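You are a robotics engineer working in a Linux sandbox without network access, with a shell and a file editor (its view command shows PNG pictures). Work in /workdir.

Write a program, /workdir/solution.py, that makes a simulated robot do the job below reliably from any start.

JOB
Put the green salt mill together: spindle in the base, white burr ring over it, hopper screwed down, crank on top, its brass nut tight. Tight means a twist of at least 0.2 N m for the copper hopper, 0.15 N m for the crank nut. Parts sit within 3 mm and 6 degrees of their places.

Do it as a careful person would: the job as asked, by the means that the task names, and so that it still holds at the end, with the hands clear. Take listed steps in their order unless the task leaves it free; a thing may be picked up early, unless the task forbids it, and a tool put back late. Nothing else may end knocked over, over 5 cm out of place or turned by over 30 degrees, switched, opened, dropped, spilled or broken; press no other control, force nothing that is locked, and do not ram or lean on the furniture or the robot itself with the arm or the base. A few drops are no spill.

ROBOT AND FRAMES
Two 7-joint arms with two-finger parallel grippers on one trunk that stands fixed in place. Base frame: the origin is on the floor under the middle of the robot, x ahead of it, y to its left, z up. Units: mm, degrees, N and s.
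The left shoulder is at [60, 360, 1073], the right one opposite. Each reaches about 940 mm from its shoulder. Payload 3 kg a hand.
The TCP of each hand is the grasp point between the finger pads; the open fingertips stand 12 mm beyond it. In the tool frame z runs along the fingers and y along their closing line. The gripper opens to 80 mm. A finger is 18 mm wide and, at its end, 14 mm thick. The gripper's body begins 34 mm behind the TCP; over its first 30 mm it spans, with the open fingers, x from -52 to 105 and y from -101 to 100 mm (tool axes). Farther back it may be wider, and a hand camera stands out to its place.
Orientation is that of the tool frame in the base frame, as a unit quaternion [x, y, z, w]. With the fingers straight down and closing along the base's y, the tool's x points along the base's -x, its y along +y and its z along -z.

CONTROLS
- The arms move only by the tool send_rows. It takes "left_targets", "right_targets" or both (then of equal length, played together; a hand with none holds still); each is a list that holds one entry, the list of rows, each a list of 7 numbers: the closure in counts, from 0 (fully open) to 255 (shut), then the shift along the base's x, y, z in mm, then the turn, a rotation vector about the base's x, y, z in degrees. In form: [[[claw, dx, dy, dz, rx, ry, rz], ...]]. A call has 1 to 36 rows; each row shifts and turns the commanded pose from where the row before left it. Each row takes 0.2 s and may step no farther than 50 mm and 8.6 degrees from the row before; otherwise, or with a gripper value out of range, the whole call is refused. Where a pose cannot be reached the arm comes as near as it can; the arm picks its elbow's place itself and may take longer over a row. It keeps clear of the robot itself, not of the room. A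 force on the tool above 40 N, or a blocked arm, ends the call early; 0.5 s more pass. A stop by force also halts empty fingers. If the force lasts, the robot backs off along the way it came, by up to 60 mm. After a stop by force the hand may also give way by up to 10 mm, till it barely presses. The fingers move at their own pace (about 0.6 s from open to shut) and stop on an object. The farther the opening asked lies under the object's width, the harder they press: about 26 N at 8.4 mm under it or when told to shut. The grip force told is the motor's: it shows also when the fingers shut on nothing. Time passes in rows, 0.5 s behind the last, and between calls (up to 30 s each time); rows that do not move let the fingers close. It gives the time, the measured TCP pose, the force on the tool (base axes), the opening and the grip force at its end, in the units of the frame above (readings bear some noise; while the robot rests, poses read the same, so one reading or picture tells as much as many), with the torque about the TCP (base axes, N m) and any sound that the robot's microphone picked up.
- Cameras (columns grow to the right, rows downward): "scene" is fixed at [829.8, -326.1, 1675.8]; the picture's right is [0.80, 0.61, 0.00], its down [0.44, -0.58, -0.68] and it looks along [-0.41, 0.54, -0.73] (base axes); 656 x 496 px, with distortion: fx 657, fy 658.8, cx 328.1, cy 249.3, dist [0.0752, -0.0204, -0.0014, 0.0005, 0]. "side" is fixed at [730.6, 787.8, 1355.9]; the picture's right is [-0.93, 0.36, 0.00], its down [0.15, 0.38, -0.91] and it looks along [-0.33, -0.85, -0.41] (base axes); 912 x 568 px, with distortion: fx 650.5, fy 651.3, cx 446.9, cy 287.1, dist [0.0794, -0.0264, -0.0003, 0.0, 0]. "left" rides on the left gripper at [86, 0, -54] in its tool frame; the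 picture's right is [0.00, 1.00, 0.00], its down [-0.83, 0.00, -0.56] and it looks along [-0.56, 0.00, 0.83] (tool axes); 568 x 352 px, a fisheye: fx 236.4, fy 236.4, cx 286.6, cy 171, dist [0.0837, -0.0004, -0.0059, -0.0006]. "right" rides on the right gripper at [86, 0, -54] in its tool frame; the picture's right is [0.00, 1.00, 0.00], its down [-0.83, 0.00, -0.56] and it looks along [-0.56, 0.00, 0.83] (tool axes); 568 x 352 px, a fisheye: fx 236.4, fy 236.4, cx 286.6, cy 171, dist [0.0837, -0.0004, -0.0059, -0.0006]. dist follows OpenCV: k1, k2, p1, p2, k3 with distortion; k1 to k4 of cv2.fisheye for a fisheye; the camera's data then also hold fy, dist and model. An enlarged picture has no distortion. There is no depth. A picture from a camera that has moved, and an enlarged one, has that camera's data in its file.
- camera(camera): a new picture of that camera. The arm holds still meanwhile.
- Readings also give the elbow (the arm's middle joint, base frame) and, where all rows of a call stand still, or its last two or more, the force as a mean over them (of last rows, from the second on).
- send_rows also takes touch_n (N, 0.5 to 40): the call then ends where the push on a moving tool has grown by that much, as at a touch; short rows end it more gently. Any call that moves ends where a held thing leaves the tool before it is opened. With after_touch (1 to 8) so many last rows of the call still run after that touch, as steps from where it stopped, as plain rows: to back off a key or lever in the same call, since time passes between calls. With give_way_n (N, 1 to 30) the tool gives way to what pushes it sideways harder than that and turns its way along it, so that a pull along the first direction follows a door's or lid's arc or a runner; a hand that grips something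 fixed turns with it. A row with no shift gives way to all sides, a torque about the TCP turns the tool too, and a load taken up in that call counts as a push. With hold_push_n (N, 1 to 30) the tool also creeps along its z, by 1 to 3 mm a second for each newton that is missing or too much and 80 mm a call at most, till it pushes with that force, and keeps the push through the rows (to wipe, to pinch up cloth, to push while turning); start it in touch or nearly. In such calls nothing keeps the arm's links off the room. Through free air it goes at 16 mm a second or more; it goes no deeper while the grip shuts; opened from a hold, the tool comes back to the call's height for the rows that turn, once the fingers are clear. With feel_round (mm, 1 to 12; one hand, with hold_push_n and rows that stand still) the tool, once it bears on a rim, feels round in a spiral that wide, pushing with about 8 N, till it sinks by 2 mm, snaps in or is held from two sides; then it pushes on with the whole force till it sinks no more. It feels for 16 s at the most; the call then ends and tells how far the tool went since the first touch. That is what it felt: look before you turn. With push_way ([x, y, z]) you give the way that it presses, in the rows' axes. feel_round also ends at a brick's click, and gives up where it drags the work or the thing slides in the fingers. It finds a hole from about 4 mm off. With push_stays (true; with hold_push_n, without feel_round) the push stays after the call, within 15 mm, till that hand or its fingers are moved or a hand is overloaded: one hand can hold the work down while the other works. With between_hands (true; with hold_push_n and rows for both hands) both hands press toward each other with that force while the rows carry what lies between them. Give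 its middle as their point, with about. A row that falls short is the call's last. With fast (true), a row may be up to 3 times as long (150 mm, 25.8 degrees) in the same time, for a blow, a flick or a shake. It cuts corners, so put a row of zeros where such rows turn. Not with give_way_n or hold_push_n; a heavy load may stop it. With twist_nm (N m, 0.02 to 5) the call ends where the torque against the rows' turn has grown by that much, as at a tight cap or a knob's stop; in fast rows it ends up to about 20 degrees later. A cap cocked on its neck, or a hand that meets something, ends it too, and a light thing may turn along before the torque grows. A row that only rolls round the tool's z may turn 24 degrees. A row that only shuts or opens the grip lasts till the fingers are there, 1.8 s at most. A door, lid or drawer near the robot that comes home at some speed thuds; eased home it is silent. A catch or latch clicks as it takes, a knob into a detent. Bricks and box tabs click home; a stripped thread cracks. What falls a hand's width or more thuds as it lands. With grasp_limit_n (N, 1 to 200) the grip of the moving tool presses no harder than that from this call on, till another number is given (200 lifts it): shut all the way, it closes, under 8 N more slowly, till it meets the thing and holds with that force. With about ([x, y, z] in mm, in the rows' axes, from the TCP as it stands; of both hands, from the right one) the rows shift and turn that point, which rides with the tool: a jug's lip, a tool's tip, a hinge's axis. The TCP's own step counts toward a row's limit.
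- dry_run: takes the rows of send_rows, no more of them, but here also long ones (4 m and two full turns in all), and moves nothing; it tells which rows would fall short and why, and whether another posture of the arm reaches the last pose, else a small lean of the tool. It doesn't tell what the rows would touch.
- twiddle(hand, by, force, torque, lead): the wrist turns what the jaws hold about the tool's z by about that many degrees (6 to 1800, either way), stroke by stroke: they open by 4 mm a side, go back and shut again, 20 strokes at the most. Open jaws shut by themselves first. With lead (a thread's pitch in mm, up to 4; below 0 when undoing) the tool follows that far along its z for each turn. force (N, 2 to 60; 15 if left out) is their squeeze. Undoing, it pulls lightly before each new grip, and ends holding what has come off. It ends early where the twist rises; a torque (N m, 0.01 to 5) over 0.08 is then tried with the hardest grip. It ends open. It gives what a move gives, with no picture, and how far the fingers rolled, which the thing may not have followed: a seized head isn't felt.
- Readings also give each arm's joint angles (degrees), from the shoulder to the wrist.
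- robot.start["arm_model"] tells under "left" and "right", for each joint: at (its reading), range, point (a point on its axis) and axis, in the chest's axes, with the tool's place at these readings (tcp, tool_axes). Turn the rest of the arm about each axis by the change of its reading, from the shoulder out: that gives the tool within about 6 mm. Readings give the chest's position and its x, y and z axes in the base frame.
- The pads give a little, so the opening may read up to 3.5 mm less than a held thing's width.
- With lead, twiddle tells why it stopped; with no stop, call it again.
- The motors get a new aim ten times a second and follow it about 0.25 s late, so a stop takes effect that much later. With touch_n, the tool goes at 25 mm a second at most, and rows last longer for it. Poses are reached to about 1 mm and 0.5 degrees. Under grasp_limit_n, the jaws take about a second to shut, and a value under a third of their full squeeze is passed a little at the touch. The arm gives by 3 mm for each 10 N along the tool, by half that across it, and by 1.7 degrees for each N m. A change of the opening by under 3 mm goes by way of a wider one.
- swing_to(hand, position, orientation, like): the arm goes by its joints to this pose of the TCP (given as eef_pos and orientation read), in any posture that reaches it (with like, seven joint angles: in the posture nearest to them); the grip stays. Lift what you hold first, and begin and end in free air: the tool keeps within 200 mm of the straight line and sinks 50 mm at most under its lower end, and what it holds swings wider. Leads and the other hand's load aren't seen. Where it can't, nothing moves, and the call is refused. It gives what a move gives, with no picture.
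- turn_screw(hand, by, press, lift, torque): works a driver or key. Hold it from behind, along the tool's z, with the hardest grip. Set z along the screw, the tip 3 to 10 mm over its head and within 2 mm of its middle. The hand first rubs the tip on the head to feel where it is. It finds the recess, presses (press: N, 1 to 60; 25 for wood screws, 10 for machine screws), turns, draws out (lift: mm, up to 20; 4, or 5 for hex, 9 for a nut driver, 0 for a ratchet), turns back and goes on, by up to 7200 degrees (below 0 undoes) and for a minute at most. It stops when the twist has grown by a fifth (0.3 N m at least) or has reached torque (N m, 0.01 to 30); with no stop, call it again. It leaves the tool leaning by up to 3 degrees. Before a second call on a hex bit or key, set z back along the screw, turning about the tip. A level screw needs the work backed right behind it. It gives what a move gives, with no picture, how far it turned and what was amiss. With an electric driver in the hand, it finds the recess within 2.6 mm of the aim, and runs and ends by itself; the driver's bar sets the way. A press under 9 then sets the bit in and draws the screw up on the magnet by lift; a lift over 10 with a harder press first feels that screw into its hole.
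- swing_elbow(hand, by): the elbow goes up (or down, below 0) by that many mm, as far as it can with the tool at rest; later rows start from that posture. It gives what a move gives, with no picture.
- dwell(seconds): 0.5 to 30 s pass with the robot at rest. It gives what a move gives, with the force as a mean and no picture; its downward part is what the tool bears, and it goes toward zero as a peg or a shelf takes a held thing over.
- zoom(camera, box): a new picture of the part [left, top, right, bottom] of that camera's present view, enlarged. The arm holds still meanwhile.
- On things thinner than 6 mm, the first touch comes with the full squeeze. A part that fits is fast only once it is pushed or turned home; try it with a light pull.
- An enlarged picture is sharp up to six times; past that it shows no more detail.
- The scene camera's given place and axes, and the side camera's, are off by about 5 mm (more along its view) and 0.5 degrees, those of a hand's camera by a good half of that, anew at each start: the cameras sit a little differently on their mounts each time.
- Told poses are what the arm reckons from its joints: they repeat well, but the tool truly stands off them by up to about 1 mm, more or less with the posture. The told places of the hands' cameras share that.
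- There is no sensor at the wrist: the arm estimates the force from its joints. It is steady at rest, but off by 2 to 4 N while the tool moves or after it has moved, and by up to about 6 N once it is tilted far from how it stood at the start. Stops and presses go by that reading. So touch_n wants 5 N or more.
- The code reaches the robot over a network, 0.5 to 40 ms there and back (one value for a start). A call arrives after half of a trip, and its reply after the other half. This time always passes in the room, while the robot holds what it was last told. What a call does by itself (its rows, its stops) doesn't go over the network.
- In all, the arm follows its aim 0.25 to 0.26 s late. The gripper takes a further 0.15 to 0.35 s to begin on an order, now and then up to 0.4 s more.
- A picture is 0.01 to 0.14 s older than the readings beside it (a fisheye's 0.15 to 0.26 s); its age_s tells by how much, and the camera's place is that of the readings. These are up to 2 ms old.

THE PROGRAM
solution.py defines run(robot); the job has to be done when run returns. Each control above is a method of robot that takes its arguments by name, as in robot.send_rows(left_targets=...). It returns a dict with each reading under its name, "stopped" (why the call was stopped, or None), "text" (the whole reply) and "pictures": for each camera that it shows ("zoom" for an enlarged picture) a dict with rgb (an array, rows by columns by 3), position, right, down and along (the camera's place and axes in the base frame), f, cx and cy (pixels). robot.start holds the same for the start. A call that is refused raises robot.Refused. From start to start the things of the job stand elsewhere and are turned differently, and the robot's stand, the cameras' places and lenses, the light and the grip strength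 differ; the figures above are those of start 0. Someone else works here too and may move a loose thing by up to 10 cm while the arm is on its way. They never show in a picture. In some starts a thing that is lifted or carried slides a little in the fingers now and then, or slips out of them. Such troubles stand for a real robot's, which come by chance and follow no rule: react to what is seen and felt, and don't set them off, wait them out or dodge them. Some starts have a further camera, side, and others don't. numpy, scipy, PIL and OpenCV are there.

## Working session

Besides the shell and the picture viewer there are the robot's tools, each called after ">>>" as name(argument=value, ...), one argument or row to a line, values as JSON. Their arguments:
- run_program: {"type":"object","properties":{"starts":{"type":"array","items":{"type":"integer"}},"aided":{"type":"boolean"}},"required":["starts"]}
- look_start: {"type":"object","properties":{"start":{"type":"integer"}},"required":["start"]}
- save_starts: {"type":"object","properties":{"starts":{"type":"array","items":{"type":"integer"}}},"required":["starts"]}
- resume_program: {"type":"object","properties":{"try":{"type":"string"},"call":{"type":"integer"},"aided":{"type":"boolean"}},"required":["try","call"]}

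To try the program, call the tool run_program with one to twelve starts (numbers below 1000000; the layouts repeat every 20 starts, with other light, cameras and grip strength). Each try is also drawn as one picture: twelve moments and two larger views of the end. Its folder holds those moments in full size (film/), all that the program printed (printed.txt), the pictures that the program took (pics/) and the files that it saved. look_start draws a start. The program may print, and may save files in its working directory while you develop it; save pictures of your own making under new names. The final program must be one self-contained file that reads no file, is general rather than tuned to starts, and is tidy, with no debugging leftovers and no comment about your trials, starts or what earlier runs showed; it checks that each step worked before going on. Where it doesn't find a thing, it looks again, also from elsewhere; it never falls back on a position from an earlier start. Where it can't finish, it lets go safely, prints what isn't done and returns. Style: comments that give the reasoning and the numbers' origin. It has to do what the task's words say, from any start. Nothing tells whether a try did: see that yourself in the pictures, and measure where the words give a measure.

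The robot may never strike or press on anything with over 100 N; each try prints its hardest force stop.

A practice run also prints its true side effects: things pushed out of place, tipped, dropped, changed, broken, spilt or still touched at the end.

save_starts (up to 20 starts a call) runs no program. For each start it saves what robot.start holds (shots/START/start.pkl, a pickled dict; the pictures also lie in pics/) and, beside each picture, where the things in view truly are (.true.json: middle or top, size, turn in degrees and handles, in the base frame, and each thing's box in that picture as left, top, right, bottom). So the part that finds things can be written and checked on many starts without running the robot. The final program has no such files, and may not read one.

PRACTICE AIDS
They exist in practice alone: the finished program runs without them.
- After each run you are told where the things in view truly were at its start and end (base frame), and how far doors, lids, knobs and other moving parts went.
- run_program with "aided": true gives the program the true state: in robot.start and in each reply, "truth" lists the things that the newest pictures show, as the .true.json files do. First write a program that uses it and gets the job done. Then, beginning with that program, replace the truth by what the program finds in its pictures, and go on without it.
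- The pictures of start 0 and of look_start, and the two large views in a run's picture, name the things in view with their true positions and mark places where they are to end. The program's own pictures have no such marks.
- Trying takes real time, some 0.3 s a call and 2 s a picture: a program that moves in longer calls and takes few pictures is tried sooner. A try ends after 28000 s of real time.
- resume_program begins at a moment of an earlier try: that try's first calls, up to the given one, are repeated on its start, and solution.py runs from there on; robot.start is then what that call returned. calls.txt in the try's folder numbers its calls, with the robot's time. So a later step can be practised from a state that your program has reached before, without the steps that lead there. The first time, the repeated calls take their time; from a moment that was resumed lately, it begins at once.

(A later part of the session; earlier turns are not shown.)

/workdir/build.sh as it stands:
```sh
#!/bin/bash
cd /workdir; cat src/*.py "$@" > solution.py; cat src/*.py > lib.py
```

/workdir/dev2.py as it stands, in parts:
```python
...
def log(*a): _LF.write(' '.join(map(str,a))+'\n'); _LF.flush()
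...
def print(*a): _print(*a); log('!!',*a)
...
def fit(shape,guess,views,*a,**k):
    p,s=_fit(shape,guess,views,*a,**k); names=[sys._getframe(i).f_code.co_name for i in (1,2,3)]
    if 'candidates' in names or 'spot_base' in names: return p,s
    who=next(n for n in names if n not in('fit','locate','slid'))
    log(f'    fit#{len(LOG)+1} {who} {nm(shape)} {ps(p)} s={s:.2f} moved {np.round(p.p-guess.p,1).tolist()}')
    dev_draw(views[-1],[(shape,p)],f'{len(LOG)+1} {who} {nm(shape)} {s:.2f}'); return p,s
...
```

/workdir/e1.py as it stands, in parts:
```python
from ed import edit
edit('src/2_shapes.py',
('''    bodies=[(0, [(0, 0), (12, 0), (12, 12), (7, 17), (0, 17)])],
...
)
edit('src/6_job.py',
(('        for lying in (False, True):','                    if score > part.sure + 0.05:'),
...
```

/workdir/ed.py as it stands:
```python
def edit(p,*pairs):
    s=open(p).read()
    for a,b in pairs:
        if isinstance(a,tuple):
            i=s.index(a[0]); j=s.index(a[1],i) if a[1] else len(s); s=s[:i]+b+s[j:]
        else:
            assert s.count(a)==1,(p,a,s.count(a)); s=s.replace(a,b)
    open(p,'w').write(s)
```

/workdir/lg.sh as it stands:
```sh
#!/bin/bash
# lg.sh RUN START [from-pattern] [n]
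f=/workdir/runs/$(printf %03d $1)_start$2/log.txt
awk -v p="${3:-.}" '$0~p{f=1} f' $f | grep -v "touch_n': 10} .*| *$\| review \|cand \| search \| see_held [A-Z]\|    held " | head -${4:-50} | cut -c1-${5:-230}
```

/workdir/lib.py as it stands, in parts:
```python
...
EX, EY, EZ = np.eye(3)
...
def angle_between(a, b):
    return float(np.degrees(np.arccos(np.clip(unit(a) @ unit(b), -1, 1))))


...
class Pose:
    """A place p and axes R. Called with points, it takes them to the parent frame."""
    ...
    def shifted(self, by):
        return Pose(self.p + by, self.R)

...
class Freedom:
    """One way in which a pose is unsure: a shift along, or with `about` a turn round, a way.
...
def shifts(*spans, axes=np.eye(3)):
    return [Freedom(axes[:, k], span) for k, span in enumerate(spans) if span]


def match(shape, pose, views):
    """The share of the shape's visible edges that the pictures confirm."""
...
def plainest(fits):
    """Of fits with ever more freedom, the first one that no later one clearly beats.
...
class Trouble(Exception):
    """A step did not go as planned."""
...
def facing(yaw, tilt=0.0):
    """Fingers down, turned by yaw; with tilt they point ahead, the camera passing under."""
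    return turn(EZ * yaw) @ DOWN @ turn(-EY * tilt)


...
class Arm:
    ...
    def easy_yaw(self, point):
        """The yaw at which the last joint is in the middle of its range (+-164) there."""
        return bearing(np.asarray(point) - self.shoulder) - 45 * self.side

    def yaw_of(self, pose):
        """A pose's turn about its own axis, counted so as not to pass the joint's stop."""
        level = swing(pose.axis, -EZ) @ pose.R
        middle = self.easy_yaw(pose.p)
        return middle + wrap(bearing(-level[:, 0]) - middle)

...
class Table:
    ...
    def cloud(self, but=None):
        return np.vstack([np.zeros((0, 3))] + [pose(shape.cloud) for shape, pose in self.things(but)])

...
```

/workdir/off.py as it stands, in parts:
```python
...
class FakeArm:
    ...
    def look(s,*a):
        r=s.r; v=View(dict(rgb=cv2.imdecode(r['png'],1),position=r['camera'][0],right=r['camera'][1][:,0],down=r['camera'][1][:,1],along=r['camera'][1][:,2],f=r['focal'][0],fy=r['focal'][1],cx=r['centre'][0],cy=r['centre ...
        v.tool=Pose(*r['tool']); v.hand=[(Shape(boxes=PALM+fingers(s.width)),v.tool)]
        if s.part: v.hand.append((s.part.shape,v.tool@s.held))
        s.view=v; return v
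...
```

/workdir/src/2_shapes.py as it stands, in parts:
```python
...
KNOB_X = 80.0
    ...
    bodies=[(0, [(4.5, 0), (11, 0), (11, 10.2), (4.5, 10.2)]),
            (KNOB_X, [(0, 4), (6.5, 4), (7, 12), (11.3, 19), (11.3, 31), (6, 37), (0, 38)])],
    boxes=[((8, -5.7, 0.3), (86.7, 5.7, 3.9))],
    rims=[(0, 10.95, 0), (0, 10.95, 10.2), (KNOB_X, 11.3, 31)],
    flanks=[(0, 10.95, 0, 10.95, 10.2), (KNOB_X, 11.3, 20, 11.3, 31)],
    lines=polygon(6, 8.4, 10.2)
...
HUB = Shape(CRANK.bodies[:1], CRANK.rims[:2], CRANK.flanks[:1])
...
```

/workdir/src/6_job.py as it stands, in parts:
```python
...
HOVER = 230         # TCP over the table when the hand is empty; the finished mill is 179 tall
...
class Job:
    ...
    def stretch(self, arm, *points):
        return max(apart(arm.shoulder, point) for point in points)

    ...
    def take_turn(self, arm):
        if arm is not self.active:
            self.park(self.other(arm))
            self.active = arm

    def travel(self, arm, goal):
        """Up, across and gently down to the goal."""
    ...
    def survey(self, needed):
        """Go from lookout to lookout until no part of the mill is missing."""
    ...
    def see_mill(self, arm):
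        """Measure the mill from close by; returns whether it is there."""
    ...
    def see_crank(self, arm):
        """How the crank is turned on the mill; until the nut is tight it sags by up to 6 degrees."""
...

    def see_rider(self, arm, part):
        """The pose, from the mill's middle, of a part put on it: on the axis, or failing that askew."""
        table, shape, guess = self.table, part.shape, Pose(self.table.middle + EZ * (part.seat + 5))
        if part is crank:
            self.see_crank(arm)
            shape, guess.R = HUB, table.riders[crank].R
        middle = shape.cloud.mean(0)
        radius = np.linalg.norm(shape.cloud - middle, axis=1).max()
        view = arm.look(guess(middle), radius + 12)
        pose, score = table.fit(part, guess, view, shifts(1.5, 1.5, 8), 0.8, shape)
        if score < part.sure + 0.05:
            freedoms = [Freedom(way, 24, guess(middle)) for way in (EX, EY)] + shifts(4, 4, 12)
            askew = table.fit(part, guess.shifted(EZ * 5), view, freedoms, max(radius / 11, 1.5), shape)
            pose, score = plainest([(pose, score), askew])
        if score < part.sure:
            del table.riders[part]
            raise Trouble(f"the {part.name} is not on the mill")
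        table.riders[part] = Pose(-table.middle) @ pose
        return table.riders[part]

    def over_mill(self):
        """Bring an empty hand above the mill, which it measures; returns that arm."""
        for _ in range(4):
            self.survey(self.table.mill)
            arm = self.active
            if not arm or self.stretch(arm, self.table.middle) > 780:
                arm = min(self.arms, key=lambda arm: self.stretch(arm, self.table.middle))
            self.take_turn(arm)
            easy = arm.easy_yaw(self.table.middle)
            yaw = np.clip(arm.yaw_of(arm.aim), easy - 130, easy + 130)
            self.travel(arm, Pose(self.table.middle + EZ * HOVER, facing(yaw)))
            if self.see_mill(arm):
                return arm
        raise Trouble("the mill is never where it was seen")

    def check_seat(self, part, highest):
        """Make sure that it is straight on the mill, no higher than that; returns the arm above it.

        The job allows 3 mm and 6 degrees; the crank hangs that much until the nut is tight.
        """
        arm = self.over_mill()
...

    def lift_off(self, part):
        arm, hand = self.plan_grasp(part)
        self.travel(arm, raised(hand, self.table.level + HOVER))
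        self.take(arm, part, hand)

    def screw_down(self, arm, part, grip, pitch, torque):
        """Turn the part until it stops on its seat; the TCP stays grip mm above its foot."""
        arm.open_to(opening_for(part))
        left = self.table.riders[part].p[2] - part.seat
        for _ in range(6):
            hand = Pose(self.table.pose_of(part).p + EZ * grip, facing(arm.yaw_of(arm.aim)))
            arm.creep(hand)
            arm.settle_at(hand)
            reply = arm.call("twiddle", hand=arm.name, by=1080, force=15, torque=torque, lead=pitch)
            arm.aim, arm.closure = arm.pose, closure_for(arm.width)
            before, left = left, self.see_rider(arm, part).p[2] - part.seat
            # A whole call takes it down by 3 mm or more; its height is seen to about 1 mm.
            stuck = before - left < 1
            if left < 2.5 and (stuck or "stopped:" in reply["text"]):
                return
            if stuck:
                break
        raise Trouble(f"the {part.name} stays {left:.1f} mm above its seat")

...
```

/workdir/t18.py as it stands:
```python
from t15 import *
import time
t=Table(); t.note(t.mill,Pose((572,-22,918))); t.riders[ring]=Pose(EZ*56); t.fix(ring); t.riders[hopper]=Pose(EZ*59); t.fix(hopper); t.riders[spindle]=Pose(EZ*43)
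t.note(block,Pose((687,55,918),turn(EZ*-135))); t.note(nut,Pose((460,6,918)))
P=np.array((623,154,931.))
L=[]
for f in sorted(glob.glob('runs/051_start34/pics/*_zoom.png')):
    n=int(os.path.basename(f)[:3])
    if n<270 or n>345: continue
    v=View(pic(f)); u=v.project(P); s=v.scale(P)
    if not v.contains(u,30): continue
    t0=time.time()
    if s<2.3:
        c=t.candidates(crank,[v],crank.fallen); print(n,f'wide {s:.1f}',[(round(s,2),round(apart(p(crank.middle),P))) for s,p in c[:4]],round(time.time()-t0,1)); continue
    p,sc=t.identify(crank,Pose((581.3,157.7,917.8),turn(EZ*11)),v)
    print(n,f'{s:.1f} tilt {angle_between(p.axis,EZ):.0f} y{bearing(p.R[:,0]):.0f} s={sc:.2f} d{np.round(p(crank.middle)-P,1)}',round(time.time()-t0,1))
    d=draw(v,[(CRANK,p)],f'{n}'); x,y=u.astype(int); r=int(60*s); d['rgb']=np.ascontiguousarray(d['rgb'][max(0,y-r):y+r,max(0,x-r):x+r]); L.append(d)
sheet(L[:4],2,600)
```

View /workdir/v/a.png

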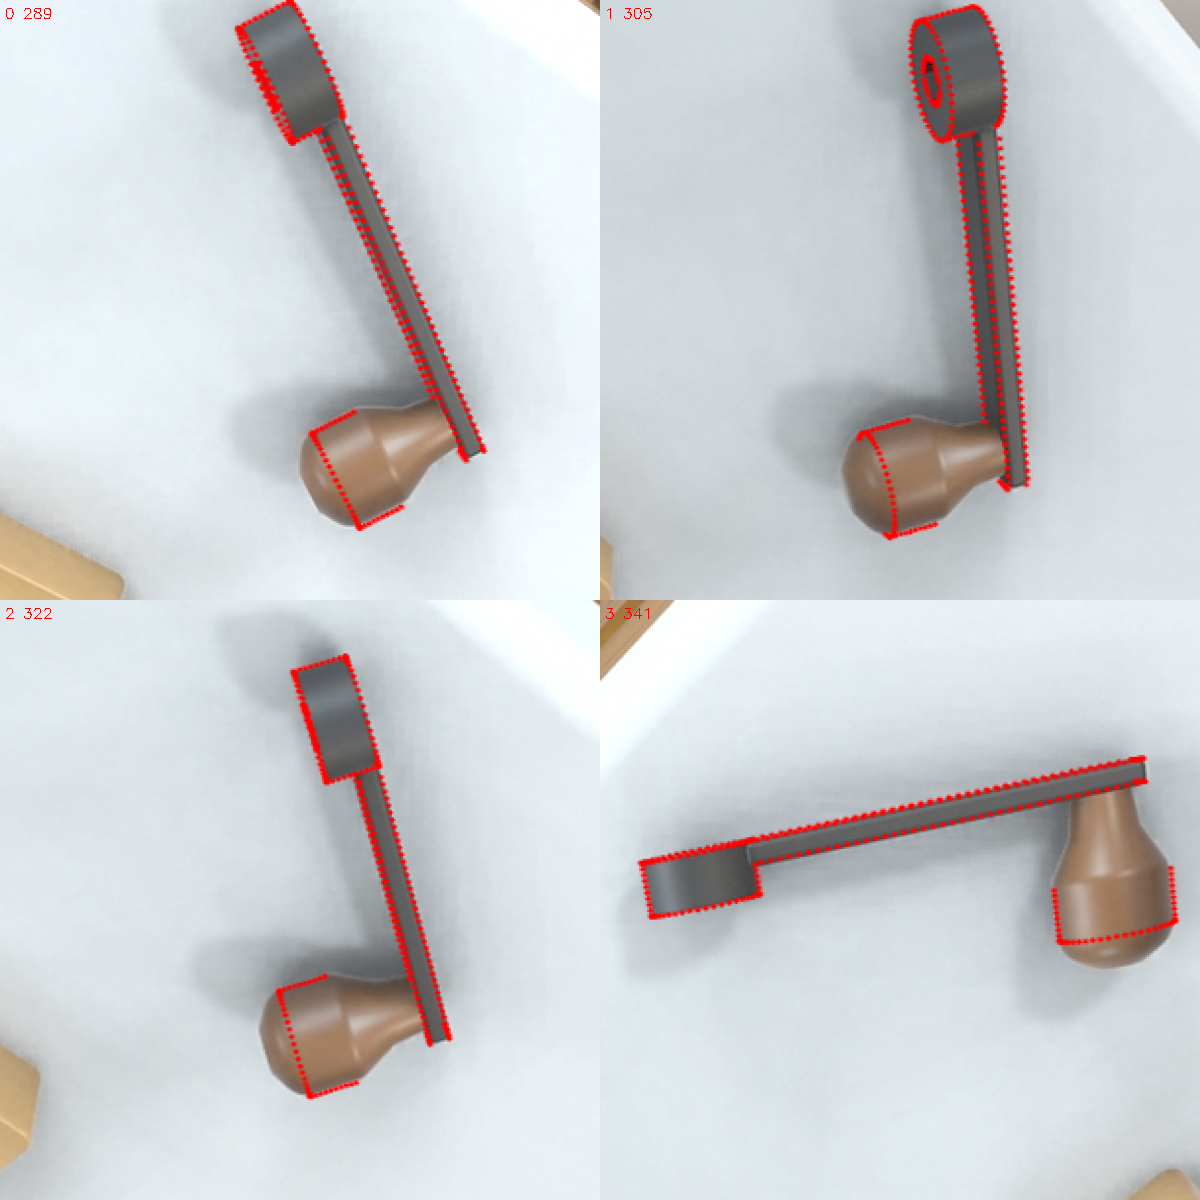

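```bash
cd /workdir && (python3 off.py see_loose crank '05*'; python3 off.py see_held crank '05*';python3 off.py see_rider crank '05*') 2>&1 | cut -c1-170 > /tmp/before.txt; python3 - <<'E'
from ed import edit
edit('src/2_shapes.py',
('''            (KNOB_X, [(0, 4), (6.5, 4), (7, 12), (11.3, 19), (11.3, 31), (6, 37), (0, 38)])],''',
'''            (KNOB_X, [(0, 4), (5.5, 4), (6.9, 12), (11.3, 20), (11.3, 31), (6, 37), (0, 38)])],'''),
('''    flanks=[(0, 10.95, 0, 10.95, 10.2), (KNOB_X, 11.3, 20, 11.3, 31)],''',
'''    flanks=[(0, 10.95, 0, 10.95, 10.2), (KNOB_X, 5.5, 4, 6.9, 12), (KNOB_X, 6.9, 12, 11.3, 20),
            (KNOB_X, 11.3, 20, 11.3, 31), (KNOB_X, 11.3, 31, 7, 36.5)],'''))
E
./build.sh dev2.py; python3 t18.py; (python3 off.py see_loose crank '05*'; python3 off.py see_held crank '05*';python3 off.py see_rider crank '05*') 2>&1 | cut -c1-170 > /tmp/after.txt; paste -d'\n' /tmp/before.txt /tmp/after.txt | head -60
```

```text
288 wide 1.3 [(0.68, 2), (0.51, 151), (0.5, 118), (0.48, 147)] 9.6
289 2.5 tilt 77 y11 s=0.71 d[-1.1  2.  -0.2] 3.0
296 wide 1.1 [(0.72, 6), (0.49, 277), (0.48, 294), (0.47, 312)] 9.4
304 wide 1.4 [(0.74, 2), (0.46, 10)] 7.6
305 2.6 tilt 77 y11 s=0.80 d[-1.8  1.5 -0.2] 2.8
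312 wide 1.4 [(0.82, 4)] 8.5
320 wide 1.1 [(0.72, 3), (0.48, 509)] 7.1
321 wide 1.1 [(0.49, 205)] 3.4
322 2.7 tilt 77 y11 s=0.78 d[-2.7  1.7 -0.2] 3.0
328 wide 1.1 [(0.81, 4), (0.62, 327), (0.57, 340), (0.55, 316)] 9.0
333 wide 1.5 [(0.81, 4), (0.49, 27), (0.48, 242), (0.47, 357)] 7.8
340 wide 1.5 [(0.77, 3), (0.52, 14), (0.45, 497)] 9.6
341 2.6 tilt 77 y11 s=0.79 d[ 2.1 -1.8 -0.2] 3.0
051/15:020 crank    e=[-0.5, 0.2, -0.1] tilt 0/0.0 s=0.85 [0.85] 
051/15:020 crank    e=[-0.5, 0.2, -0.1] tilt 0/0.0 s=0.84 [0.84] 
051/16:020 crank    e=[-0.9, -0.8, -0.2] tilt 0/0.0 s=0.88 [0.88] 
051/16:020 crank    e=[-0.8, -0.8, 0.0] tilt 0/0.0 s=0.87 [0.87] 
051/18:021 crank    e=[-0.6, -0.3, -0.3] tilt 0/0.0 s=0.85 [0.85] 
051/18:021 crank    e=[-0.4, -0.3, -0.1] tilt 0/0.0 s=0.85 [0.85] 
051/19:022 crank    e=[-0.2, 0.2, -0.3] tilt 0/0.0 s=0.91 [0.91] 
051/19:022 crank    e=[0.0, 0.2, -0.0] tilt 0/0.0 s=0.90 [0.9] 
051/30:020 crank    e=[-1.7, -0.4, -0.0] tilt 0/0.0 s=0.87 [0.87] 
051/30:020 crank    e=[-1.8, -0.4, -0.2] tilt 0/0.0 s=0.86 [0.86] 
051/34:021 crank    e=[-0.2, -1.1, -0.1] tilt 0/0.0 s=0.93 [0.93] 
051/34:021 crank    e=[-0.1, -1.1, 0.1] tilt 0/0.0 s=0.92 [0.92] 
051/15:021 crank    e=[-0.1, 0.3, 0.6] tilt 0/0.5 s=0.83 [0.82, 0.83, 0.83, 0.84] 
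051/15:021 crank    e=[0.1, 0.3, 0.5] tilt 0/0.1 s=0.84 [0.81, 0.84, 0.82, 0.83] 
051/15:024 crank    e=[-0.2, -0.3, -0.0] tilt 4/4.5 s=0.85 [0.85, 0.85, 0.85, 0.84] 
051/15:024 crank    e=[0.4, -0.2, 0.0] tilt 4/3.9 s=0.87 [0.87, 0.87, 0.86, 0.87] 
051/16:021 crank    e=[-0.5, -0.8, -0.2] tilt 0/0.3 s=0.71 [0.61, 0.71, 0.61, 0.7] 
051/16:021 crank    e=[0.2, -0.4, 0.7] tilt 0/0.4 s=0.67 [0.64, 0.67, 0.64, 0.66] 
051/18:022 crank    e=[-0.7, -0.7, 0.7] tilt 0/0.7 s=0.76 [0.75, 0.76, 0.75, 0.76] 
051/18:022 crank    e=[-0.8, -0.7, 0.5] tilt 0/0.5 s=0.74 [0.74, 0.74, 0.74, 0.74] 
051/18:025 crank    e=[-0.6, 0.0, -0.6] tilt 1/1.3 s=0.77 [0.77, 0.77, 0.77, 0.78] 
051/18:025 crank    e=[-0.1, 0.1, 0.2] tilt 1/0.6 s=0.81 [0.81, 0.81, 0.81, 0.81] 
051/19:023 crank    e=[-0.1, 0.1, 0.1] tilt 1/1.1 s=0.85 [0.84, 0.85, 0.85, 0.85] 
051/19:023 crank    e=[-0.1, 0.1, 0.1] tilt 1/1.1 s=0.83 [0.79, 0.83, 0.8, 0.84] 
051/19:026 crank    e=[0.6, -0.1, 0.4] tilt 0/0.2 s=0.84 [0.85, 0.84, 0.84, 0.85] 
051/19:026 crank    e=[0.5, -0.0, 0.3] tilt 0/0.2 s=0.86 [0.86, 0.86, 0.86, 0.85] 
051/30:021 crank    e=[0.1, -0.0, 0.1] tilt 1/0.7 s=0.84 [0.84, 0.84, 0.84, 0.84] 
051/30:021 crank    e=[0.1, -0.0, 0.1] tilt 1/0.8 s=0.85 [0.85, 0.85, 0.85, 0.85] 
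051/15:028 crank    e=[0.3, 0.4, 0.5] tilt 5/4.0 s=0.66 [0.77, 0.77, 0.66] 
051/15:028 crank    e=[0.3, 0.5, 0.4] tilt 5/4.0 s=0.65 [0.79, 0.79, 0.65] 
051/16:025 crank    e=[-18.2, -2.2, -30.1] tilt 6/27.1 s=0.64 [0.69, 0.69, 0.57, 0.64] 
051/16:025 crank    e=[-12.4, -3.3, -18.1] tilt 6/28.0 s=0.66 [0.68, 0.67, 0.57, 0.66] 
051/18:029 crank    e=[0.1, -0.5, 0.0] tilt 6/5.2 s=0.69 [0.62, 0.64, 0.69] 
051/18:029 crank    e=[0.1, -0.5, 0.1] tilt 6/5.3 s=0.69 [0.63, 0.66, 0.69] 
051/19:030 crank    e=[1.0, -0.5, 0.6] tilt 6/5.4 s=0.69 [0.75, 0.78, 0.69] 
051/19:030 crank    e=[1.1, -0.5, 0.8] tilt 6/5.6 s=0.69 [0.76, 0.8, 0.69] 
051/30:025 crank    e=[0.8, -0.5, 0.1] tilt 6/6.1 s=0.75 [0.71, 0.78, 0.75] 
051/30:025 crank    e=[0.7, -0.5, -0.5] tilt 6/5.3 s=0.75 [0.72, 0.8, 0.75] 
```

View /workdir/v/a.png

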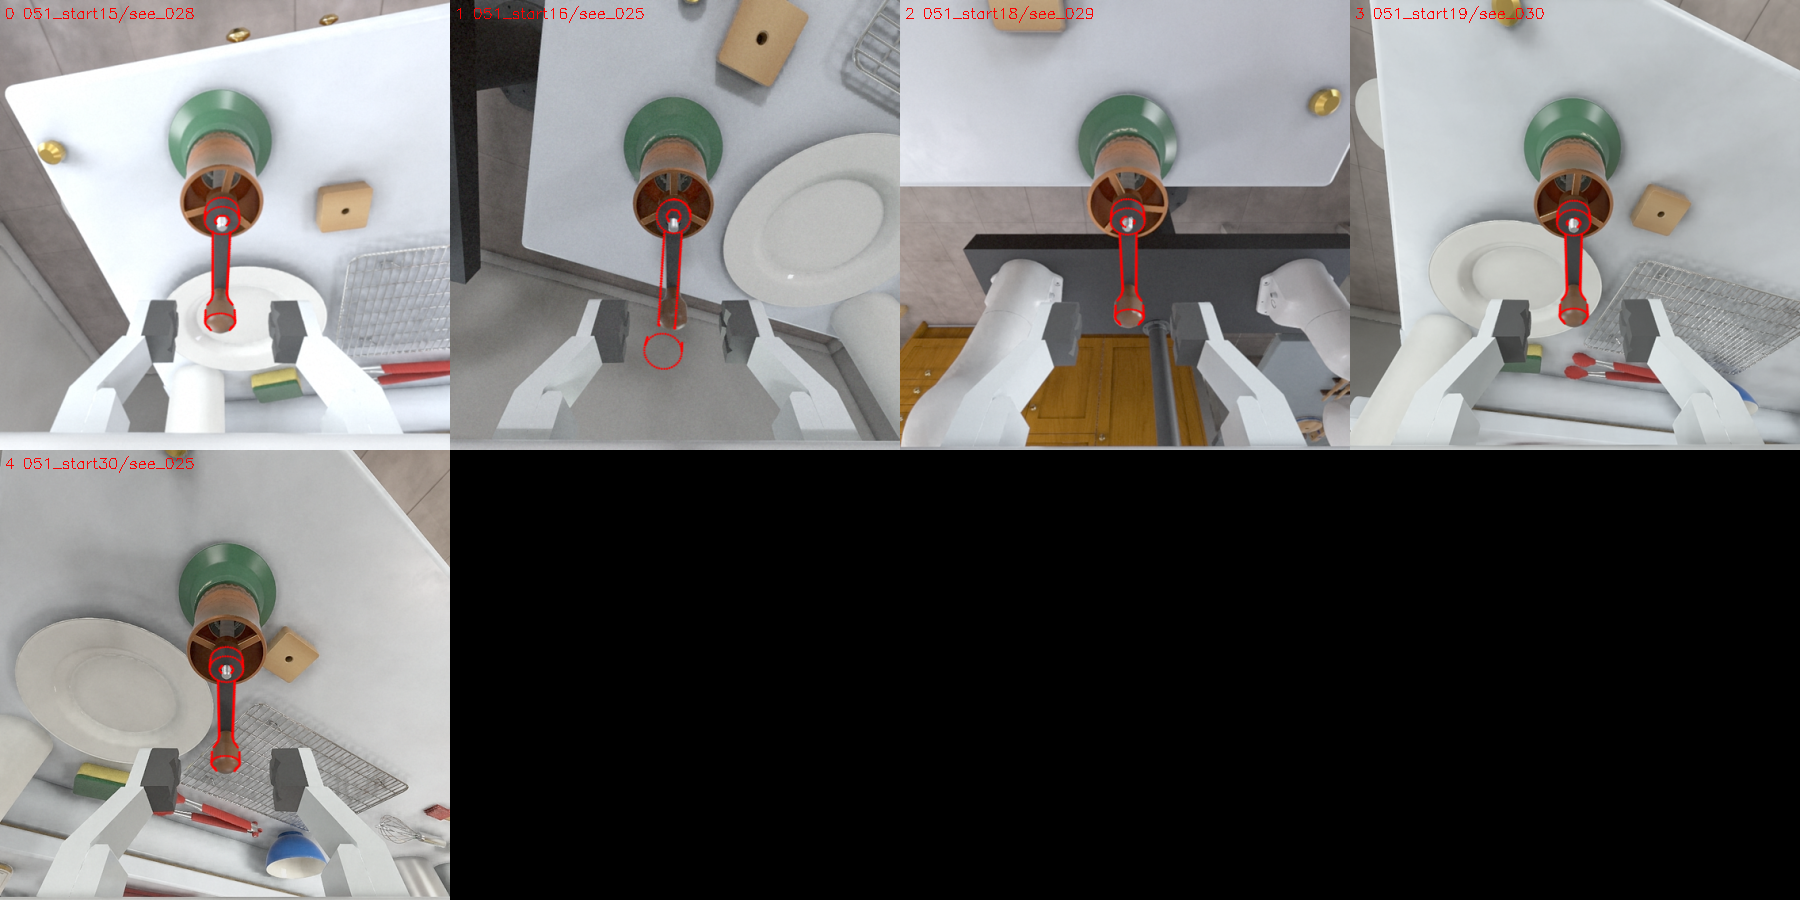

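```bash
cd /workdir && grep -h "see_rider HUB" runs/05*/log.txt runs/04*/log.txt | cut -c1-120; cat res.py; ./build.sh dev2.py res.py
```

```text
    fit#80 see_rider HUB [500.5, -11.4, 1059.4] ax[3.9, -0.7] up yaw-9.8 s=0.70 moved [-0.1, -0.0, -4.2]
    fit#64 see_rider HUB [516.6, 103.5, 1059.8] ax[2.9, -7.0] up yaw-67.7 s=0.57 moved [-0.2, 0.5, -3.8]
    fit#65 see_rider HUB [516.8, 103.1, 1059.7] ax[0.6, -2.1] up yaw-69.8 s=0.52 moved [0.0, 0.1, -8.8]
    fit#74 see_rider HUB [464.3, 92.0, 1058.9] ax[-5.2, -0.1] up yaw-179.3 s=0.75 moved [-0.1, -0.2, -4.8]
    fit#92 see_rider HUB [512.8, -8.3, 1059.1] ax[5.1, 1.8] up yaw19.5 s=0.79 moved [0.0, 0.1, -4.5]
    fit#62 see_rider HUB [581.7, 167.7, 1059.6] ax[5.0, 3.5] up yaw34.8 s=0.72 moved [-0.1, 0.0, -4.4]
    fit#67 see_rider HUB [572.9, -7.2, 1058.7] ax[5.0, -2.9] up yaw-30.1 s=0.84 moved [0.0, 0.3, -4.2]
    fit#63 see_rider HUB [507.9, 100.8, 1059.4] ax[7.6, 1.4] up yaw10.2 s=0.75 moved [-0.7, 0.1, -3.6]
    fit#86 see_rider HUB [488.0, 90.2, 1059.1] ax[3.4, -4.0] up yaw-49.8 s=0.69 moved [0.2, 0.2, -4.3]
    fit#92 see_rider HUB [579.1, -26.6, 1059.4] ax[-0.5, -8.5] up yaw-93.4 s=0.74 moved [0.2, 0.6, -3.9]
    fit#93 see_rider HUB [570.4, 63.4, 1059.2] ax[5.2, 0.4] up yaw4.7 s=0.78 moved [-0.1, -0.3, -4.3]
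    fit#90 see_rider HUB [438.0, 92.5, 1058.8] ax[4.1, -1.4] up yaw-19.2 s=0.72 moved [0.2, -0.1, -4.7]


# ======================= resume harness =======================
def run(robot):
    st=dict(robot.start); st.update(robot.dwell(seconds=0.5)); pics={}; tr={}
    for c in ('left','right','scene'):
        r=robot.camera(camera=c); pics[c]=r['pictures'][c]
        for t in r.get('truth',[]): tr[t['name'].split()[-1]]=t
    st['pictures']=pics; st.setdefault('arm_model',{'left':{'point':[[60,360,0]]},'right':{'point':[[60,-360,0]]}})
    robot.start=st; job=Job(robot); t=job.table; t.note(t.mill,Pose((*tr['base']['centre'][:2],918)))
    for part in PARTS[:4]:
        q=tr.get(part.name.split()[-1])
        if q is None or (apart(q['centre'],t.middle)<45 and abs(q['centre'][2]-918-part.seat-part.middle[2])<(9 if part is crank else 4)):
            t.riders[part]=Pose(EZ*part.seat,turn(EZ*(q or {}).get('yaw',0))); job.done.append(part)
            if part in (ring,hopper): t.fix(part)
        else: break
    log('done',[p.name for p in job.done])
    try:
        for a in job.arms: job.rise(a); a.calibrate()
        job.go_to_lookout(*LOOKOUTS[0]); a=job.active
        job.search(a,[a.zoom(a.fisheye.centre+(s,-10),100) for s in (-72,72)])
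        for part in PARTS:
            if part not in job.done: job.mount(part)
        print("The mill is together.")
    except (Trouble, robot.Refused) as trouble: print('Gave up',trouble)
    job.withdraw()
```

```bash
cd /workdir && cat > margins.py <<'E'
import glob,re,sys,collections,numpy as np
D=collections.defaultdict(list)
for f in sorted(glob.glob(f'runs/{sys.argv[1] if len(sys.argv)>1 else "0[4-9]*"}/log.txt')):
    last=None
    for l in list(open(f))+['x']:
        m=re.match(r'\s+fit#(\d+) (\w+) (\w+) .* s=([-\d.]+)',l)
        if l.strip().startswith('truth'): continue
        key=m and (m[2],m[3])
        if last and key!=last[0]: D[last[0]].append((last[1],last[2])); last=None
        if m: last=(key,max(float(m[4]),last[1] if last else 0),f.split('/')[1].replace('_start','/')+'#'+m[1])
for k,v in sorted(D.items()):
    if k[0] in('review','identify','search'): continue
    v.sort(); print(f'{k[0]:16}{k[1]:12} n={len(v):3} med={v[len(v)//2][0]:.2f}',' '.join(f'{s:.2f}@{w}' for s,w in v[:4]))
E
python3 margins.py
```

```text
calibrate       pads         n= 17 med=0.89 0.84@051/16#2 0.87@040/11#2 0.87@040/17#2 0.87@040/2#2
find_base       BASE         n= 14 med=0.76 0.66@051/16#3 0.69@040/2#3 0.69@049/4#3 0.71@040/17#3
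see_crank       CRANK        n= 22 med=0.74 0.64@051/18#73 0.66@040/9#106 0.67@040/17#77 0.69@051/16#63
see_held        CRANK        n= 22 med=0.84 0.54@040/9#58 0.55@040/9#78 0.56@040/9#72 0.61@040/9#64
see_held        HOPPER       n= 13 med=0.88 0.84@051/16#43 0.86@051/15#53 0.87@040/9#41 0.88@040/11#41
see_held        NUT          n= 16 med=0.76 0.21@042/2#32 0.24@042/2#26 0.26@042/2#38 0.62@042/2#56
see_held        RING         n= 14 med=0.83 0.77@040/2#43 0.77@051/18#32 0.78@051/15#40 0.79@049/12#35
see_held        SPINDLE      n= 15 med=0.67 0.57@051/16#20 0.60@051/18#19 0.60@051/30#17 0.61@040/11#18
see_loose       CRANK        n= 22 med=0.88 0.02@040/2#66 0.85@051/15#64 0.85@051/18#58 0.86@040/11#51
see_loose       HOPPER       n= 17 med=0.87 0.09@051/18#38 0.81@051/16#39 0.82@040/17#38 0.82@040/2#51
see_loose       NUT          n= 31 med=0.60 0.49@048/2#18 0.52@041/2#12 0.52@041/2#17 0.52@041/2#26
see_loose       RING         n= 21 med=0.87 0.02@049/1#32 0.05@051/19#37 0.73@049/4#33 0.74@049/4#28
see_loose       SPINDLE      n= 17 med=0.66 0.54@049/13#14 0.54@051/18#15 0.55@040/2#12 0.58@049/1#15
see_mill        BASE         n= 57 med=0.74 0.56@049/4#41 0.58@049/4#39 0.58@051/16#35 0.59@040/2#45
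see_mill        MILL         n=103 med=0.78 0.61@051/18#92 0.63@051/15#97 0.64@049/13#53 0.65@051/18#54
see_rider       HOPPER       n= 52 med=0.87 0.81@051/16#47 0.82@040/2#59 0.83@040/17#45 0.83@040/17#46
see_rider       HUB          n= 11 med=0.74 0.57@051/16#65 0.69@040/2#86 0.70@051/15#80 0.72@049/13#90
see_rider       NUT          n= 55 med=0.82 0.67@051/16#82 0.71@040/11#84 0.72@040/17#78 0.72@048/2#51
see_rider       RING         n= 14 med=0.86 0.80@049/4#42 0.82@040/2#47 0.82@051/16#37 0.82@051/18#35
see_rider       SPINDLE      n= 14 med=0.74 0.66@051/30#20 0.70@049/1#27 0.71@051/18#22 0.72@040/11#21
see_spindle_end SPINDLE_END  n= 31 med=0.79 0.35@048/2#44 0.43@042/2#58 0.59@040/17#73 0.60@051/18#84
```

```bash
cd /workdir && python3 - <<'E'
from ed import edit
edit('src/6_job.py',
(('''    def see_rider(self, arm, part):''','''    def lift_off('''),
'''    def see_rider(self, arm, part):
        """The pose, from the mill's middle, of a part on it (on the axis, else askew); or None."""
        table, shape, sure = self.table, part.shape, part.sure
        guess = Pose(table.middle + EZ * (part.seat + 5))
        if part is crank:
            # The dark hub hardly shows against the hopper's inside, but its arm vouches for it.
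            sure -= 0.15 if self.see_crank(arm) else 0
            shape, guess.R = HUB, table.riders[crank].R
        middle = shape.cloud.mean(0)
        radius = np.linalg.norm(shape.cloud - middle, axis=1).max()
        view = arm.look(guess(middle), radius + 12)
        pose, score = table.fit(part, guess, view, shifts(1.5, 1.5, 8), 0.8, shape)
        if score < sure + 0.05:
            freedoms = [Freedom(way, 24, guess(middle)) for way in (EX, EY)] + shifts(4, 4, 12)
            step = max(radius / 11, 1.5)
            askew = table.fit(part, guess.shifted(EZ * 5), view, freedoms, step, shape)
            pose, score = plainest([(pose, score), askew])
        if score < sure:
            return None
        table.riders[part] = Pose(-table.middle) @ pose
        return table.riders[part]

    def over_mill(self, turned):
        """Bring an empty hand above the mill, which it measures; returns that arm."""
        for _ in range(4):
            self.survey(self.table.mill)
            arm = self.active
            if not arm or self.stretch(arm, self.table.middle) > 780:
                arm = min(self.arms, key=lambda arm: self.stretch(arm, self.table.middle))
            self.take_turn(arm)
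            easy = arm.easy_yaw(self.table.middle)
            yaw = np.clip(arm.yaw_of(arm.aim) + turned, easy - 130, easy + 130)
            self.travel(arm, Pose(self.table.middle + EZ * HOVER, facing(yaw)))
            if self.see_mill(arm):
                return arm
        raise Trouble("the mill is never where it was seen")

    def check_seat(self, part, highest):
        """Make sure that it is straight on the mill and no higher; returns the arm above it.

        The job allows 3 mm and 6 degrees; the crank sags that much until the nut is tight.
        """
        for turned in (0, 70, -140):
            arm = self.over_mill(turned)
            pose = self.see_rider(arm, part)
            if pose:
                break
        else:
            del self.table.riders[part]
            raise Trouble(f"the {part.name} is not on the mill")
        off = np.linalg.norm(pose.p - EZ * np.clip(pose.p[2], part.seat, highest))
        lean = angle_between(pose.axis, EZ)
        if off > 3 or lean > (13 if part is crank else 6):
            # Once its thread has caught, it would take the whole mill along.
            if pose.p[2] > part.lands - 1.5:
                self.lift_off(part)
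            raise Trouble(f"the {part.name} sat {off:.1f} mm and {lean:.0f} degrees off")
        return arm

'''),
('''            before, left = left, self.see_rider(arm, part).p[2] - part.seat
''','''            if not self.see_rider(arm, part):
                raise Trouble(f"the {part.name} cannot be made out on the mill")
            before, left = left, self.table.riders[part].p[2] - part.seat
'''))
E
./build.sh dev2.py res.py; python3 -c "import solution"; grep -n "see_rider" off.py
```

```text
33:    else: pose={'see_held':lambda:a.view.tool@a.held,'see_mill':lambda:t.places[t.mill],'see_rider':lambda:Pose(t.middle)@out}.get(m,lambda:out)()
```

>>> resume_program(
  try="051_start34",
  call=244,
  aided=true,
)

```text
start 34: the program ran to its end; ended at 1027 s after 250 calls; force stops 0; side effects: none; picture: runs/052_start34/film.png
truly, at the start (base frame, mm): salt mill base middle [571.0, -22.0, 953.0], turned -124.0 degrees; burr spindle middle [751.0, 87.0, 976.0], turned 106.0 degrees; burr ring middle [385.0, -38.0, 929.0], turned -1.0 degrees; mill crank middle [642.0, 159.0, 937.0], turned -12.0 degrees; copper hopper middle [556.0, 119.0, 955.0], turned 49.0 degrees; crank nut middle [460.0, 6.0, 926.0], turned -86.0 degrees; spindle block middle [687.0, 55.0, 928.0], turned -135.0 degrees; dinner plate middle [725.0, -187.0, 930.0], turned -135.0 degrees; kitchen roll middle [785.0, -410.0, 1033.0], turned -135.0 degrees
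truly, at the end (base frame, mm): salt mill base middle [571.0, -22.0, 953.0], turned -138.0 degrees; burr spindle middle [572.0, -21.0, 1019.0], turned 164.0 degrees; burr ring middle [571.0, -22.0, 985.0], turned -102.0 degrees; mill crank middle [556.0, 17.0, 1077.0], turned 111.0 degrees; copper hopper middle [571.0, -22.0, 1015.0], turned -44.0 degrees; crank nut middle [571.0, -21.0, 1077.0], turned -46.0 degrees
truly, parts that move: end drawer slides from 0 (shut) to 400 (open) mm: 0 at the start, 0 to 0 on the way, 0 at the end; linen drawer slides from 0 (shut) to 400 (open) mm: 0 at the start, 0 to 0 on the way, 0 at the end
crank: as it is held, the crank cannot be brought to the mill
The mill is together.
```

```bash
cd /workdir; ./lg.sh 52 34 "." 48 260
```

```text
done ['spindle', 'burr ring', 'hopper']
    fit#1 calibrate pads [602.6, 169.7, 1145.0] ax[0.0, 0.2] down yaw167.9 s=0.96 moved [0.3, 2.7, -2.0]
    fit#2 calibrate pads [328.4, -501.9, 1227.3] ax[0.0, 0.1] down yaw180.0 s=0.91 moved [-1.6, -1.6, 0.7]
[477.3 cpu 1] go_to_lookout
    fit#3 identify BLOCK [684.5, 53.4, 918.0] ax[0.0, 0.0] up yaw-135.1 s=0.71 moved [-0.3, 0.7, 0.0]
    fit#4 identify CRANK [731.7, 375.3, 918.0] ax[0.0, 0.0] up yaw44.2 s=0.53 moved [-4.7, -4.3, 0.0]
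    fit#5 identify CRANK [731.7, 375.3, 918.0] ax[0.0, 0.0] up yaw44.2 s=0.53 moved [-1.3, -0.5, 0.0]
    fit#6 identify CRANK [813.7, 429.3, 928.6] ax[-37.1, 49.9] side yaw-142.4 s=0.38 moved [1.8, 0.6, 0.0]
    fit#7 identify CRANK [798.7, 442.0, 928.6] ax[48.0, -39.1] side yaw-129.6 s=0.39 moved [0.6, 2.2, 0.0]
    fit#8 identify CRANK [723.8, 367.5, 918.0] ax[0.0, 0.0] up yaw44.3 s=0.44 moved [2.7, 2.9, 0.0]
    fit#9 identify CRANK [731.6, 375.2, 918.0] ax[0.0, 0.0] up yaw44.2 s=0.52 moved [-4.6, -3.5, 0.0]
    fit#10 identify CRANK [813.7, 429.2, 928.6] ax[-37.0, 50.0] side yaw-142.5 s=0.41 moved [2.3, 1.4, 0.0]
    fit#11 identify CRANK [787.2, 430.8, 928.6] ax[49.0, -38.1] side yaw-128.6 s=0.40 moved [4.0, 6.3, 0.0]
    fit#12 identify NUT [459.4, 5.9, 918.0] ax[0.0, 0.0] up yaw11.2 s=0.83 moved [0.3, 0.2, 0.0]
    fit#13 identify CRANK [578.0, 162.4, 928.6] ax[11.0, -72.9] side yaw10.6 s=0.81 moved [0.2, 0.3, 0.0]
    fit#14 identify CRANK [647.4, 166.2, 918.0] ax[0.0, 0.0] up yaw-166.9 s=0.35 moved [2.2, -2.0, 0.0]
    fit#15 identify CRANK [578.0, 162.4, 928.6] ax[11.0, -72.9] side yaw10.6 s=0.81 moved [0.1, 0.1, 0.0]
    fit#16 identify CRANK [610.1, 158.9, 928.6] ax[-17.9, 67.6] side yaw19.0 s=0.30 moved [6.8, 2.1, 0.0]
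[486.1 cpu 41] mount crank
[486.1 cpu 41] pick crank
[486.1 cpu 41] plan_grasp crank
    -> left [662.4, 147.6, 934.5] yaw -79 tilt -30
[536.9 cpu 43] plan_grasp crank
    -> left [663.5, 148.7, 934.5] yaw -79 tilt -30
    truth [('drawer', [962.0, 291.0, 770.0], None, None)]
    fit#20 see_loose CRANK [578.9, 163.7, 928.9] ax[11.1, -72.8] side yaw10.7 s=0.75 moved [-0.1, 0.4, 0.2]
    [571.1] left send_rows {'touch_n': 7} -> [663.2, 149.2, 938.0] yaw -79 tilt 30 w=38.2 gf=0.0 F=[0.0, -1.0, 0.3] Tz=0.06 | 
    [572.3] left send_rows {'touch_n': 7} -> [663.1, 149.3, 935.0] yaw -79 tilt 30 w=38.2 gf=0.2 F=[0.3, -0.9, -0.6] Tz=0.12 | 
    [573.8] left send_rows {'grasp_limit_n': 200} -> [663.1, 149.3, 934.9] yaw -79 tilt 30 w=21.4 gf=34.0 F=[0.1, -1.3, -0.8] Tz=0.1 | 
[574.9 cpu 44] insert left
!! crank: as it is held, the crank cannot be brought to the mill
[574.9 cpu 44] recover
[586.6 cpu 44] put_down left
[586.6 cpu 44] see_held left
    truth [('crank', [623.0, 154.0, 1133.0], 11.0, 77), ('drawer', [638.0, -33.0, 770.0], None, None)]
  HELD crank true-est [1.1, 1.2, -1.2] true-prior [0.5, 0.9, 0.6] tilt true 77 est 75.8
    [604.3] left send_rows {'touch_n': 8} -> [453.4, -85.8, 1037.4] yaw 30 tilt 35 w=21.4 gf=34.4 F=[0.9, -1.9, 0.2] Tz=0.17 | 
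    [610.9] left send_rows {'touch_n': 8} -> [454.2, -86.0, 951.7] yaw 30 tilt 35 w=21.4 gf=33.9 F=[1.7, -1.1, -0.6] Tz=0.05 | stopped in row 30 (left hand): the force on the tool changed by as much as was asked; the commanded pose now lies on the row's line, 
[612.2 cpu 47] pick crank
[612.2 cpu 47] plan_grasp crank
    -> right [489.9, -158.3, 931.6] yaw 120 tilt -0
    truth [('crank', [469.0, -122.0, 937.0], 116.0, 0)]
[628.2 cpu 50] plan_grasp crank
    -> right [486.8, -159.0, 931.6] yaw 118 tilt -0
    fit#28 see_loose CRANK [485.1, -160.5, 918.3] ax[9.5, 5.1] up yaw117.3 s=0.53 moved [-0.4, -0.8, -1.8]
    [649.4] right send_rows {'touch_n': 7} -> [486.7, -160.1, 932.7] yaw 117 tilt 0 w=42.0 gf=0.1 F=[-0.2, -0.4, 0.6] Tz=-0.02 | 
    [650.8] right send_rows {'touch_n': 7} -> [486.6, -160.1, 930.0] yaw 117 tilt 0 w=42.0 gf=0.0 F=[0.5, -0.3, 1.7] Tz=-0.1 | 
    [652.3] right send_rows {'grasp_limit_n': 200} -> [486.6, -160.1, 929.9] yaw 117 tilt 0 w=22.1 gf=34.0 F=[0.3, -0.6, 2.0] Tz=-0.06 | 
```

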